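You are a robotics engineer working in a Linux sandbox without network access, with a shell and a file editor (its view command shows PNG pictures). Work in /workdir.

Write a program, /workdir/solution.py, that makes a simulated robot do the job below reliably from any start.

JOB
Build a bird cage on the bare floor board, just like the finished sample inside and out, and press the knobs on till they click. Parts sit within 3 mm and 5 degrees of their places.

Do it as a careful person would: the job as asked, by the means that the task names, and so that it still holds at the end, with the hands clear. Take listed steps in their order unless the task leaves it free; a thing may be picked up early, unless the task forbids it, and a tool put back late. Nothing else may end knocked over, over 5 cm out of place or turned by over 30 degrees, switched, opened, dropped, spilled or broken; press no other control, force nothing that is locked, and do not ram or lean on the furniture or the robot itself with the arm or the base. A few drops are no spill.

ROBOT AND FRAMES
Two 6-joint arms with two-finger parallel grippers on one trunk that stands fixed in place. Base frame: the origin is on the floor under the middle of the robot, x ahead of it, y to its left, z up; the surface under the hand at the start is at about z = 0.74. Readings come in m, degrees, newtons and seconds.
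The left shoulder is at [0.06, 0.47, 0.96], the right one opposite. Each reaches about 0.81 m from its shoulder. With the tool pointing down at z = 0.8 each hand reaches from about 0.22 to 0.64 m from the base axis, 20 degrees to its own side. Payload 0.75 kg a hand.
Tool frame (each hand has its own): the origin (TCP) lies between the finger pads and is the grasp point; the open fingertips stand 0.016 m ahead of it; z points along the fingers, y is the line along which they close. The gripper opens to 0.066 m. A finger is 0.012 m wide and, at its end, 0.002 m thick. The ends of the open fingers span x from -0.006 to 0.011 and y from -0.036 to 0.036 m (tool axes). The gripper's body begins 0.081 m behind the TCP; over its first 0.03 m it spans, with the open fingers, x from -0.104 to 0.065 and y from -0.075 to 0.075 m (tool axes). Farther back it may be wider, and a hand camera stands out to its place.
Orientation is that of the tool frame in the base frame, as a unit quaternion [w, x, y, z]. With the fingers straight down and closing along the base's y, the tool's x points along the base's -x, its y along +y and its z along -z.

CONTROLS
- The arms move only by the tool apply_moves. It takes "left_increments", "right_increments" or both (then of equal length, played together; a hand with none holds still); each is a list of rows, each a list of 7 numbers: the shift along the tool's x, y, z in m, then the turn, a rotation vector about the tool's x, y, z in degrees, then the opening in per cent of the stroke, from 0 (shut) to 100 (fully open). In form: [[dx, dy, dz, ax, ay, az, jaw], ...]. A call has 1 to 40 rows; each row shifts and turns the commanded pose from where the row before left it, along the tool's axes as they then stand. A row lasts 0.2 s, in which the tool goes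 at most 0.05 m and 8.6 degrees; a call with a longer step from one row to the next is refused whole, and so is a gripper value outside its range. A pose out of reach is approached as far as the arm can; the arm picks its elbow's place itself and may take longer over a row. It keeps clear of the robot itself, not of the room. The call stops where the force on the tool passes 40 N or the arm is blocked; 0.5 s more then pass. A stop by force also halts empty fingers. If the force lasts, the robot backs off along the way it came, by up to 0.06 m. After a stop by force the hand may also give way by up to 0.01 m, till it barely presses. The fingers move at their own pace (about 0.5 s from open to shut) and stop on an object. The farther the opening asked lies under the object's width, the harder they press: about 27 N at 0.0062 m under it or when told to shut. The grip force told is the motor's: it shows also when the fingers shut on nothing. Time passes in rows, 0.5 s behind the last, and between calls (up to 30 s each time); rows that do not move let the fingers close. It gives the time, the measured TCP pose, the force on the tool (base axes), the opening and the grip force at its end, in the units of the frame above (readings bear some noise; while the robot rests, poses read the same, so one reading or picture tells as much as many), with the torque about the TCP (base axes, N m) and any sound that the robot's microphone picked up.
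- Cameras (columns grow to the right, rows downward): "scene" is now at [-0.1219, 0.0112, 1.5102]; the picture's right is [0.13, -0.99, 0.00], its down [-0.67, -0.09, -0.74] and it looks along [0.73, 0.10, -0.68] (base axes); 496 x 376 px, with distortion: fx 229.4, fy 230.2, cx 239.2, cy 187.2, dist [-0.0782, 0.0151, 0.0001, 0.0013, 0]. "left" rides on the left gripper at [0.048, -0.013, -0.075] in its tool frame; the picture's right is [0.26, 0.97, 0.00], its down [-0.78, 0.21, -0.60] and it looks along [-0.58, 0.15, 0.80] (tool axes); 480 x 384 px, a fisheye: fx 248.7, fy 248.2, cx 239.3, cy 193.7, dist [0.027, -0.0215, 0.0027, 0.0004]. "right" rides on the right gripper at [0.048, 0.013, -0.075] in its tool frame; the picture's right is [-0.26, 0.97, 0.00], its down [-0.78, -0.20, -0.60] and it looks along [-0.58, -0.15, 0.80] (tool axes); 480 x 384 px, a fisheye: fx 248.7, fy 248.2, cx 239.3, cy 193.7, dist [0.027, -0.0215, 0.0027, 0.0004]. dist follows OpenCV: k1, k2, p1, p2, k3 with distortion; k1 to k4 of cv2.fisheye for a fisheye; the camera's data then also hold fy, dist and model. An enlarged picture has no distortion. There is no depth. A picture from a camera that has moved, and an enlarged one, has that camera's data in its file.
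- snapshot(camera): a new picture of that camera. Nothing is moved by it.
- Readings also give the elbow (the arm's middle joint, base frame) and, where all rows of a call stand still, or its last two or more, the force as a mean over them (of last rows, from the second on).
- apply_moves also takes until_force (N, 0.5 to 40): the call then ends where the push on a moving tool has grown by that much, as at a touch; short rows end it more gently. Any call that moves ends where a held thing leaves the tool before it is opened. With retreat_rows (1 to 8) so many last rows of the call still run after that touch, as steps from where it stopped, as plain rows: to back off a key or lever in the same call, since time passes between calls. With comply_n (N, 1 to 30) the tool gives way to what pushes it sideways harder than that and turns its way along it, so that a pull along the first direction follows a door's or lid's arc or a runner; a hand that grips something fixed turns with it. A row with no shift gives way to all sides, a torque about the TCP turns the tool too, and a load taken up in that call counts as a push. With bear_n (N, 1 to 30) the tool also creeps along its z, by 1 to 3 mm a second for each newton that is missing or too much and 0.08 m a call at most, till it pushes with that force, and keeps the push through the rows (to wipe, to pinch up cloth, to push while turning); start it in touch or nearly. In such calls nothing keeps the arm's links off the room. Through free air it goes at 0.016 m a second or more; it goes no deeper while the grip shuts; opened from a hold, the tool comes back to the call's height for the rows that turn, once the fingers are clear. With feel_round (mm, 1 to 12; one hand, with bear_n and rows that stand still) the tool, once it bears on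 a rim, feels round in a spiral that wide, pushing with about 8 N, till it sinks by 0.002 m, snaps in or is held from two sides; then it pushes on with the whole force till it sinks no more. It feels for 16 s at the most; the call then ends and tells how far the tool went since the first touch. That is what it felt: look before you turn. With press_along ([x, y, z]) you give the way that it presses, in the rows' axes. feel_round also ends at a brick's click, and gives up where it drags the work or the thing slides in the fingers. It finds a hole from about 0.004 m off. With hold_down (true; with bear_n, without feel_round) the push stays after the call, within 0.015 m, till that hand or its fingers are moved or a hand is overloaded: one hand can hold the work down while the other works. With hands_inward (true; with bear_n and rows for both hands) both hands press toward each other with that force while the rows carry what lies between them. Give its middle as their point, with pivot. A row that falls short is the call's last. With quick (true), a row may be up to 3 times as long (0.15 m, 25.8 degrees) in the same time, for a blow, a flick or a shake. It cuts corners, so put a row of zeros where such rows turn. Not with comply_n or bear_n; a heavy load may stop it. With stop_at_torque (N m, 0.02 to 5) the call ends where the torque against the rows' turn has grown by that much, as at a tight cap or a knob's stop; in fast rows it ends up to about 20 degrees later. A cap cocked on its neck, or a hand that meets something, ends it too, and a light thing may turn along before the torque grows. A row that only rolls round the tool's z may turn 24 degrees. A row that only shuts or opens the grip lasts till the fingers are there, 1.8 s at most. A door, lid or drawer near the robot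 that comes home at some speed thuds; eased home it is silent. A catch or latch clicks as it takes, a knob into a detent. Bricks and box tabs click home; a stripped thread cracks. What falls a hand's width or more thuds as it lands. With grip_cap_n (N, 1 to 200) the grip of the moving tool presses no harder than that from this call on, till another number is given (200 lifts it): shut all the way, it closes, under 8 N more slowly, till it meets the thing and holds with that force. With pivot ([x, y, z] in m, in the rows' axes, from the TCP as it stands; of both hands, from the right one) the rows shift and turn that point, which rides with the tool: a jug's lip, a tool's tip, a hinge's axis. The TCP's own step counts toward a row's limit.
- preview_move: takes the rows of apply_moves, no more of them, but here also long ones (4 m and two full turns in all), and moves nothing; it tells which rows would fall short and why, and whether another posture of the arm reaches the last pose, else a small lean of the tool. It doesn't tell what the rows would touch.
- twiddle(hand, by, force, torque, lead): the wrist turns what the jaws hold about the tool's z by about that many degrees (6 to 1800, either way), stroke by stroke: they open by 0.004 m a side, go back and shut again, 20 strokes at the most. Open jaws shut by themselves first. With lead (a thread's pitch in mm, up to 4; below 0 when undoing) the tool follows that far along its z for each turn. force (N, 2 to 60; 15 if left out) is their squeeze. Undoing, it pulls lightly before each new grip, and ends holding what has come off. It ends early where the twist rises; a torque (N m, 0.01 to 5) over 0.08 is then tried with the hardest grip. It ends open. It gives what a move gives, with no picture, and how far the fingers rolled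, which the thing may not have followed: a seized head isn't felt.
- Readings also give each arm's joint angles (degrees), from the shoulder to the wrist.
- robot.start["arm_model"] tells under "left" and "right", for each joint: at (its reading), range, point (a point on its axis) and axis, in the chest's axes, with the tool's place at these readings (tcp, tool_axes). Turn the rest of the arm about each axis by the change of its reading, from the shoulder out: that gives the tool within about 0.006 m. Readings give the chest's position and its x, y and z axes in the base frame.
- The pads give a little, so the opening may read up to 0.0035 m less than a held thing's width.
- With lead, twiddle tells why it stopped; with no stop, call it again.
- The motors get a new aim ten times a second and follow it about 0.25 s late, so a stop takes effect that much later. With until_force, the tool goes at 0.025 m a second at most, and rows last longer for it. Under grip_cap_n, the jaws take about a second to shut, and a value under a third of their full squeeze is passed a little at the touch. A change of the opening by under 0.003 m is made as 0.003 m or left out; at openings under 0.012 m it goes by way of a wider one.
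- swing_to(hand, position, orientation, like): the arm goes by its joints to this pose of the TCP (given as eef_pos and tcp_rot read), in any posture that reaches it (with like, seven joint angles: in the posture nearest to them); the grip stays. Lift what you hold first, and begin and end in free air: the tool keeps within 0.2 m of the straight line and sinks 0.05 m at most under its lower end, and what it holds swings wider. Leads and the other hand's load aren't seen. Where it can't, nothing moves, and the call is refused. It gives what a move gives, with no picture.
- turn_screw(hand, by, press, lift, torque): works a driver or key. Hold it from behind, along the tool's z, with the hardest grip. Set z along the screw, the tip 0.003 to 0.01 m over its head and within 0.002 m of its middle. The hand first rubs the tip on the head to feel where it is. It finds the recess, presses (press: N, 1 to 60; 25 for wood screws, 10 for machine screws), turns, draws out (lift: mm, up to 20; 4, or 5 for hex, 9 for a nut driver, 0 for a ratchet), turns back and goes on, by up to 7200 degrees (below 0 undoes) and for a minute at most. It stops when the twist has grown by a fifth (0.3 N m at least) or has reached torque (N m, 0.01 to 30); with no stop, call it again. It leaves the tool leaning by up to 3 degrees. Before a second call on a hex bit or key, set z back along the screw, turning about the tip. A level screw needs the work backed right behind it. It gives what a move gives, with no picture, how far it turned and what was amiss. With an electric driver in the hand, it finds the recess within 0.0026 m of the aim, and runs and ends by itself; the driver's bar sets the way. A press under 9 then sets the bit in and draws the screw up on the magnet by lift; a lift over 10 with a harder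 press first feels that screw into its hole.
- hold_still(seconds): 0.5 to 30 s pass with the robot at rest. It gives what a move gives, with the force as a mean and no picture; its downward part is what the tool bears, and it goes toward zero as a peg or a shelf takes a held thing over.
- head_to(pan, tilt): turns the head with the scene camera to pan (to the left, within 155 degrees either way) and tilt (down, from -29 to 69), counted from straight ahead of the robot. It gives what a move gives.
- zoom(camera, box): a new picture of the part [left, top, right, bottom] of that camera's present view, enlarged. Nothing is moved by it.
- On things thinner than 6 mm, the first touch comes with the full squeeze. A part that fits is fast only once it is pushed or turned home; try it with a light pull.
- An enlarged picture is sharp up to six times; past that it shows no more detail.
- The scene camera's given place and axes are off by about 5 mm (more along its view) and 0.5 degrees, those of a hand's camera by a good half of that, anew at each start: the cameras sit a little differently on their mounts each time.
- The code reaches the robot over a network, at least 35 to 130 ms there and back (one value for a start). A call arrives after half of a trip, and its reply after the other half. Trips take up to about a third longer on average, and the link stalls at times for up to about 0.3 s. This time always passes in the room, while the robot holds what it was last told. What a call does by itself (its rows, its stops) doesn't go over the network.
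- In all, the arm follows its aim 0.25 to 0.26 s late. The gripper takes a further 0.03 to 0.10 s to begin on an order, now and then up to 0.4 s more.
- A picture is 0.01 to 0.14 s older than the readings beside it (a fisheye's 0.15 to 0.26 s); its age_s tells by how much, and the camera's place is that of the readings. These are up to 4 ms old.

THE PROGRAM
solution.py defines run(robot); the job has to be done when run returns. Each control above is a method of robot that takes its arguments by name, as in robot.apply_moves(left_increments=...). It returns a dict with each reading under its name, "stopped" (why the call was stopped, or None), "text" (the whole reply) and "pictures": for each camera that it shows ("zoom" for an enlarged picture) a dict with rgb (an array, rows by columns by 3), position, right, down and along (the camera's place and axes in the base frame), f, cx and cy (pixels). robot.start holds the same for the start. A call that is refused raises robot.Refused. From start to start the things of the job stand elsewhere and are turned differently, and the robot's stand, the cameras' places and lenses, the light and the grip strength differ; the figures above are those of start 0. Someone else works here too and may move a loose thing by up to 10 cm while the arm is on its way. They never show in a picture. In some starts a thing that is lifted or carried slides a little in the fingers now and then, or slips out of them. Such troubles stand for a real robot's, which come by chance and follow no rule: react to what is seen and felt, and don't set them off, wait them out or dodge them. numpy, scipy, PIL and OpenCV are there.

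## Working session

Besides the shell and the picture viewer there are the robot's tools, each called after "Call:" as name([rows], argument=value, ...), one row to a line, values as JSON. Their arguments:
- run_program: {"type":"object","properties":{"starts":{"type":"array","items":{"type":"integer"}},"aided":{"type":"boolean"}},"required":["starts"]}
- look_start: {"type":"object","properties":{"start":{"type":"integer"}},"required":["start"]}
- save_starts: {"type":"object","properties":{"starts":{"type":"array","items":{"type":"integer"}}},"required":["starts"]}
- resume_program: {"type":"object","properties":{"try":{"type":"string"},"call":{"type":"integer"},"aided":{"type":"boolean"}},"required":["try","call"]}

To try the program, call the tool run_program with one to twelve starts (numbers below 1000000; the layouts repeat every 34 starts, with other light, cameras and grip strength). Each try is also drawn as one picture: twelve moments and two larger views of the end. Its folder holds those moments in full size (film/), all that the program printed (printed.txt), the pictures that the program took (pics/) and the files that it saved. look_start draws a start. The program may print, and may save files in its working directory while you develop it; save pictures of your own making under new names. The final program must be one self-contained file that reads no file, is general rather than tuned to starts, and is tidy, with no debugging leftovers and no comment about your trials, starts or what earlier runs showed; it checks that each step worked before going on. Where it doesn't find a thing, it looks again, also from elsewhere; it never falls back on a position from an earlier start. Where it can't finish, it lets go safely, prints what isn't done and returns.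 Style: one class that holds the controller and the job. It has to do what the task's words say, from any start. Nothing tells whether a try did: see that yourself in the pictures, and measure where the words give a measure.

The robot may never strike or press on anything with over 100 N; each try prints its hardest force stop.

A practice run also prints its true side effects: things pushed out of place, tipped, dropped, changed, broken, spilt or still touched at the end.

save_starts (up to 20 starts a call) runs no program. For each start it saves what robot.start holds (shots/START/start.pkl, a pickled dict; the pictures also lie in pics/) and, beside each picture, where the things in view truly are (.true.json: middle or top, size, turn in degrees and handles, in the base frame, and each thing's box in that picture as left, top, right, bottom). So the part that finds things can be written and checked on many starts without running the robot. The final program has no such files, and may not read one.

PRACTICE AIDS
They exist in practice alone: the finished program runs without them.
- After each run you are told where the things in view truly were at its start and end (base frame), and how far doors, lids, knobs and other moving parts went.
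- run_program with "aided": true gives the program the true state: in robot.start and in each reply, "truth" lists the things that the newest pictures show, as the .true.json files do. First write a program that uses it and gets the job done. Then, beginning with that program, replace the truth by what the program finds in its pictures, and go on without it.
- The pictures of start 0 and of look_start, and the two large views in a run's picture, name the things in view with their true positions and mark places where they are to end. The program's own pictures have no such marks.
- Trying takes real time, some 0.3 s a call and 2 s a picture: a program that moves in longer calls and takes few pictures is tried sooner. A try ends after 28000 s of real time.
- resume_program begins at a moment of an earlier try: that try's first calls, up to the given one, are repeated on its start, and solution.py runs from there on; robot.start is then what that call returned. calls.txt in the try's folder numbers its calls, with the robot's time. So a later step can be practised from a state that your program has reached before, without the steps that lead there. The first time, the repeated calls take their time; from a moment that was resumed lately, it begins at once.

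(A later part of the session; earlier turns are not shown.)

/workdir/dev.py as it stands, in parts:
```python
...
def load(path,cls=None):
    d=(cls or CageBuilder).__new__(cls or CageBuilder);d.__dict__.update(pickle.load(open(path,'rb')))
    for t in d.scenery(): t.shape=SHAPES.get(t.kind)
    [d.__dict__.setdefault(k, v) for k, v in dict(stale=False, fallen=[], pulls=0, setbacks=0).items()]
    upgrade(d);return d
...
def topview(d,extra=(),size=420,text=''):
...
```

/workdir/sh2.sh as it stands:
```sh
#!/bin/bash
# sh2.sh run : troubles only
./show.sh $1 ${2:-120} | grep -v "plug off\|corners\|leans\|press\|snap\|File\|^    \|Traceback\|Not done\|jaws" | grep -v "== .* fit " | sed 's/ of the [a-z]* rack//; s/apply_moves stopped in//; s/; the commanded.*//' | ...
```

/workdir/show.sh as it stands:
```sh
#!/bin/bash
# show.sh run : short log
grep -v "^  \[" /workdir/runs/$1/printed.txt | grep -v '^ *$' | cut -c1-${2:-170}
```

```bash
cd /workdir && for s in 64 59 70; do echo "--- $s"; ./sh2.sh 025_start$s 130 22; done; sed -n 1,60p src/d_arm.py | head -0; grep -n "def spun" -A12 src/*.py; grep -n "def fallen_poses" -A22 src/*.py
```

```text
--- 64
DROPS ['post^', 'perch']
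== @50 t=94 aside knob 1 left cost 2.3 tilt 0 to [396.88 441.81 750.5 ]
== @68 t=154 pull board right cost 0.8 tilt 20 width 55 to [440.  -0.] 135
== @86 t=184 aside knob 2 right cost 2.5 tilt 0 to [ 365.03 -502.34  750.5 ]
== DROP post 2 at [ 418.18 -241.3   870.03]
dropped for practice
== @152 [52] fallen post 2/postR [ 418.87 -241.    840.5 ] up [0. 0. 1.]
== DROP perch 1 at [480.62 -98.77 936.11]
  TEXT 202 heard: thud
dropped for practice
== @213 [59] fallen perch 1/postR [433.09 -64.14 768.05] up [-1.    0.02 -0.06]
== @213 t=376 pass perch 1/postR right cost 8.1 tilt 3 to [451.93  64.36 967.79]
== @236 t=419 pass perch 1/postR left cost 12.3 tilt 38 to [ 293.86  -30.72 1089.92]
== @250 t=444 pass perch 1/postR right cost 6.8 tilt 35 to [ 431.44 -124.7   866.18]
== @264 t=466 pass perch 1/postR left cost 12.0 tilt 36 to [ 353.67   78.37 1014.35]
== @278 t=488 pass perch 1/postR right cost 6.9 tilt 62 to [ 309.9     1.57 1040.01]
== @292 t=509 pass perch 1/postR left cost 11.9 tilt 48 to [ 429.39  -66.9  1019.92]
== @306 t=529 pass perch 1/postR right cost 6.6 tilt 61 to [418.47   5.55 871.43]
== @320 t=550 pass perch 1/postR left cost 11.7 tilt 29 to [347.41 -90.08 914.33]
== @334 t=570 pass perch 1/postR right cost 6.8 tilt 39 to [ 428.73  -59.84 1054.12]
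== @348 t=590 pass perch 1/postR left cost 12.3 tilt 51 to [ 325.95 -115.02  893.93]
== @361 t=619 pass perch 1/postR right cost 7.4 tilt 57 to [452.62 -24.83 926.56]
--- 59
DROPS ['perch', 'wall']
== @43 t=84 aside cup left cost 1.2 tilt 0 to [436.01 547.2  740.  ]
== @62 t=136 aside knob 3 left cost 3.8 tilt 0 to [400.31 462.34 750.5 ]
the fingers missed the knob 3
== @75 t=167 aside knob 1 left cost 3.6 tilt 0 to [394.4 484.  750.5]
== @92 t=202 aside knob 3 left cost 4.8 tilt 0 to [408.65 367.49 750.5 ]
the knob 3 isn't where it was
== @103 t=231 aside knob 3 left cost 4.5 tilt 0 to [390.74 347.27 750.5 ]
== @123 t=267 pull board left cost 7.3 tilt 45 width 30 to [440. 125.] -93
== @142 t=308 pull board left cost 4.6 tilt 30 width 30 to [440. 125.] -96
== @157 t=339 pull board left cost 0.4 tilt 0 width 30 to [440. 125.] -97
== @173 t=366 aside knob 4 left cost 5.7 tilt 28 to [642.53 196.94 750.5 ]
== @190 t=398 aside knob 4 left cost 5.0 tilt 28 to [650.   191.66 750.5 ]
== @206 t=415 aside knob 4 left cost 4.7 tilt 28 to [649.49 191.88 750.5 ]
== @222 t=438 aside knob 4 left cost 4.8 tilt 28 to [660.35 241.98 750.5 ]
== @238 t=456 aside knob 4 left cost 5.1 tilt 28 to [664.92 246.6  750.5 ]
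== DROP perch 1 at [447.18 162.29 819.24]
dropped for practice
== @346 [72] fallen perch 1/postR [444.69 127.79 775.46] up [-0.98 -0.01  0.21]
== @346 t=612 pass perch 1/postR left cost 6.7 tilt 12 to [ 408.66   66.78 1032.07]
     10 the perch 1 can't be brought to its place
END 2 clicked 0 fails 13 cpu 102
--- 70
DROPS ['knob^', 'knob']
== @43 t=76 aside cup right cost 0.7 tilt 0 to [ 540.59 -490.93  740.  ]
== @59 t=122 aside knob 3 left cost 3.8 tilt 14 to [443.32 421.45 750.5 ]
== DROP knob 3 at [442.49   4.76 784.54]
dropped for practice
== @79 [38] fallen knob 3 [441.16 -21.98 753.67] up [ 0. -0.  1.]
== @79 t=162 aside knob 3 left cost 5.4 tilt 48 to [411.99 379.25 750.5 ]
the knob 3 has moved
== @86 t=178 pull board right cost 2.6 tilt 30 width 30 to [538.12 -65.23] -90
== @105 t=217 aside knob 2 left cost 2.8 tilt 0 to [432.33 411.27 750.5 ]
== DROP knob 2 at [378.29 113.32 991.29]
  TEXT 116 heard: thud, thud
dropped for practice
== @127 [45] fallen knob 2 not found
== @127 t=258 aside knob 3 left cost 5.6 tilt 14 to [417.15 333.82 750.5 ]
the knob 3 isn't where it was
== @141 [49] fallen knob 2 not found
== @141 t=285 aside knob 3 left cost 6.6 tilt 14 to [460.39 405.34 750.5 ]
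the knob 3 isn't where it was
== @155 [53] fallen knob 2 not found
== @155 t=313 aside knob 3 left cost 5.6 tilt 14 to [433.82 378.63 750.5 ]
the knob 3 isn't where it was
src/b_shapes.py:222:def spun(thing, T):
src/b_shapes.py-223-    """A thing's pose, turned about the upright through its middle in steps of 45 degrees."""
src/b_shapes.py-224-    middle = apply(T, middle_of(thing))
src/b_shapes.py-225-    return pose(middle) @ about(2, np.arange(0, 360, 45)) @ pose(-middle) @ T
src/b_shapes.py-226-
src/b_shapes.py-227-
src/b_shapes.py-228-def fallen_poses(part, count, chance):
src/b_shapes.py-229-    """Ways in which a part may lie on the table over the origin: most of them flat, some propped up."""
src/b_shapes.py-230-    points, turns = samples(part, np.eye(4)), Rotation.create_group("O").as_matrix()
src/b_shapes.py-231-    flatness = np.ptp(points @ turns[:, 2].T, axis=0) ** -1.5
src/b_shapes.py-232-    tilts = Rotation.from_rotvec(chance.standard_normal((count, 3)) * chance.choice((0, 0.1, 0.5), (count, 1)))
src/b_shapes.py-233-    poses = np.tile(np.eye(4), (count, 1, 1))
src/b_shapes.py-234-    poses[:, :3, :3] = tilts.as_matrix() @ turns[chance.choice(len(turns), count, p=flatness / flatness.sum())]
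src/b_shapes.py:228:def fallen_poses(part, count, chance):
src/b_shapes.py-229-    """Ways in which a part may lie on the table over the origin: most of them flat, some propped up."""
src/b_shapes.py-230-    points, turns = samples(part, np.eye(4)), Rotation.create_group("O").as_matrix()
src/b_shapes.py-231-    flatness = np.ptp(points @ turns[:, 2].T, axis=0) ** -1.5
src/b_shapes.py-232-    tilts = Rotation.from_rotvec(chance.standard_normal((count, 3)) * chance.choice((0, 0.1, 0.5), (count, 1)))
src/b_shapes.py-233-    poses = np.tile(np.eye(4), (count, 1, 1))
src/b_shapes.py-234-    poses[:, :3, :3] = tilts.as_matrix() @ turns[chance.choice(len(turns), count, p=flatness / flatness.sum())]
src/b_shapes.py-235-    poses = poses @ pose(-middle_of(part))
src/b_shapes.py-236-    poses[:, 2, 3] = TABLE_Z - (poses[:, 2, :3] @ points.T).min(1)
src/b_shapes.py-237-    return about(2, chance.uniform(0, 360, count)) @ poses
src/b_shapes.py-238-
src/b_shapes.py-239-
src/b_shapes.py-240-def remember(belief):
src/b_shapes.py-241-    return [(thing, thing.local.copy()) for thing in belief.frames], belief.cov.copy()
src/b_shapes.py-242-
src/b_shapes.py-243-
src/b_shapes.py-244-def recall(belief, memory):
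src/b_shapes.py-245-    for thing, local in memory[0]:
src/b_shapes.py-246-        thing.local = local.copy()
src/b_shapes.py-247-    belief.cov = np.pad(memory[1], (0, len(belief.cov) - len(memory[1])))
src/b_shapes.py-248-
src/b_shapes.py-249-
```

```bash
cd /workdir && cat dev.py | head -90; ls runs/025_start59/*.pkl | tr '\n' ' '
```

```text
import pickle,sys,time,glob,json
exec(''.join(open(f).read() for f in sorted(glob.glob('/workdir/src/[a-h]_*.py'))+['/workdir/src/z_dev.py']))
from lay import layout
from mont import mont
_src=open('/workdir/dev_old.py').read()
exec(_src[_src.index('def cam_T'):_src.index('def draw(')]);exec(_src[_src.index('def pics('):])
class Refused(Exception): pass
def offline(s,cls=None):
    return (cls or CageBuilder)(SimpleNamespace(start=pickle.load(open(f'/workdir/shots/{s}/start.pkl','rb')),Refused=Refused))
def load(path,cls=None):
    d=(cls or CageBuilder).__new__(cls or CageBuilder);d.__dict__.update(pickle.load(open(path,'rb')))
    for t in d.scenery(): t.shape=SHAPES.get(t.kind)
    [d.__dict__.setdefault(k, v) for k, v in dict(stale=False, fallen=[], pulls=0, setbacks=0).items()]
    upgrade(d);return d
def draw_boxes(im,view,things,scale,col=(255,255,0)):
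    for T,h in zip(*boxes_of(things)):
        C=np.array(list(itertools.product(*zip(-h,h))))
        for i in range(8):
            for j in(1,2,4):
                if not i&j:
                    X=apply(T,np.linspace(C[i],C[i|j],8));k=in_picture(view,X,-200)
                    if k.all(): cv2.polylines(im,[(((pixels(view,X)+.5)*scale-.5)*16).astype(np.int32)],False,col,1,cv2.LINE_AA,4)
    return im
def saved(run,k):
    "k-th picture from the end of a run, as lens"
    f=sorted(glob.glob(f'/workdir/runs/{run}/pics/*.png'))[k] if isinstance(k,int) else glob.glob(f'/workdir/runs/{run}/pics/{k}*.png')[0]
    l=json.load(open(f[:-3]+'json'));l['rgb']=cv2.imread(f)[...,::-1].copy();return l
def topview(d,extra=(),size=420,text=''):
    im=np.full((size*7//13,size,3),255,np.uint8);k=size/1.3
    P=lambda X:np.c_[(0.65-X[:,1])*k,(0.9-X[:,0])*k].astype(np.int32)
    for t,T,c in [(t,world(t),(0,0,200) if t.kind=='knob' else (0,0,0)) for t in d.things]+[(t,T,(0,160,0)) for t,T in extra]:
        for M,h in zip(t.shape.middles,t.shape.halves): cv2.polylines(im,[cv2.convexHull(P(apply(T@M,CUBE*h)))],True,c,1)
        if t.kind=='board': cv2.circle(im,tuple(map(int,P(apply(T,[(0.052,0,0)]))[0])),6,c,1)
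    cv2.polylines(im,[P(np.array([(d.edge(y),y,0) for y in(-.65,.65)]))],False,(200,0,0),1)
    cv2.putText(im,text,(3,12),0,.45,(0,0,0))
    return im
DROPS=[]
runs/025_start59/ck004.pkl runs/025_start59/ck028.pkl runs/025_start59/ck040.pkl runs/025_start59/ck059.pkl runs/025_start59/ck072.pkl runs/025_start59/ck089.pkl runs/025_start59/ck098.pkl runs/025_start59/ck120.pkl runs/025_start59/ck136.pkl runs/025_start59/ck154.pkl runs/025_start59/ck170.pkl runs/025_start59/ck187.pkl runs/025_start59/ck203.pkl runs/025_start59/ck219.pkl runs/025_start59/ck235.pkl runs/025_start59/ck251.pkl runs/025_start59/ck281.pkl runs/025_start59/ck319.pkl runs/025_start59/ck339.pkl runs/025_start59/ck366.pkl runs/025_start59/ck369.pkl runs/025_start59/ck372.pkl runs/025_start59/ck375.pkl runs/025_start59/ck378.pkl runs/025_start59/ck381.pkl runs/025_start59/ck384.pkl runs/025_start59/ck387.pkl runs/025_start59/ck390.pkl runs/025_start59/ck393.pkl runs/025_start59/drives.pkl runs/025_start59/end.pkl runs/025_start59/fail069.pkl runs/025_start59/fail097.pkl runs/025_start59/fail336.pkl runs/025_start59/fail369.pkl runs/025_start59/fail372.pkl runs/025_start59/fail375.pkl runs/025_start59/fail378.pkl runs/025_start59/fail381.pkl runs/025_start59/fail384.pkl runs/025_start59/fail387.pkl runs/025_start59/fail390.pkl runs/025_start59/fail393.pkl runs/025_start59/fail396.pkl 
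```

```bash
cd /workdir && cat > t_x.py <<'E'
from dev import *
ims=[]
for c in ('040','120','170','251'):
    d=load(f'runs/025_start59/ck{c}.pkl'); ims.append(topview(d,[(d.board,d.site)] if d.site is not None else [],size=560,text=c))
cv2.imwrite('m.png',np.vstack([np.hstack(ims[:2]),np.hstack(ims[2:])]))
E
python3 t_x.py
```

```text
(no output)
```

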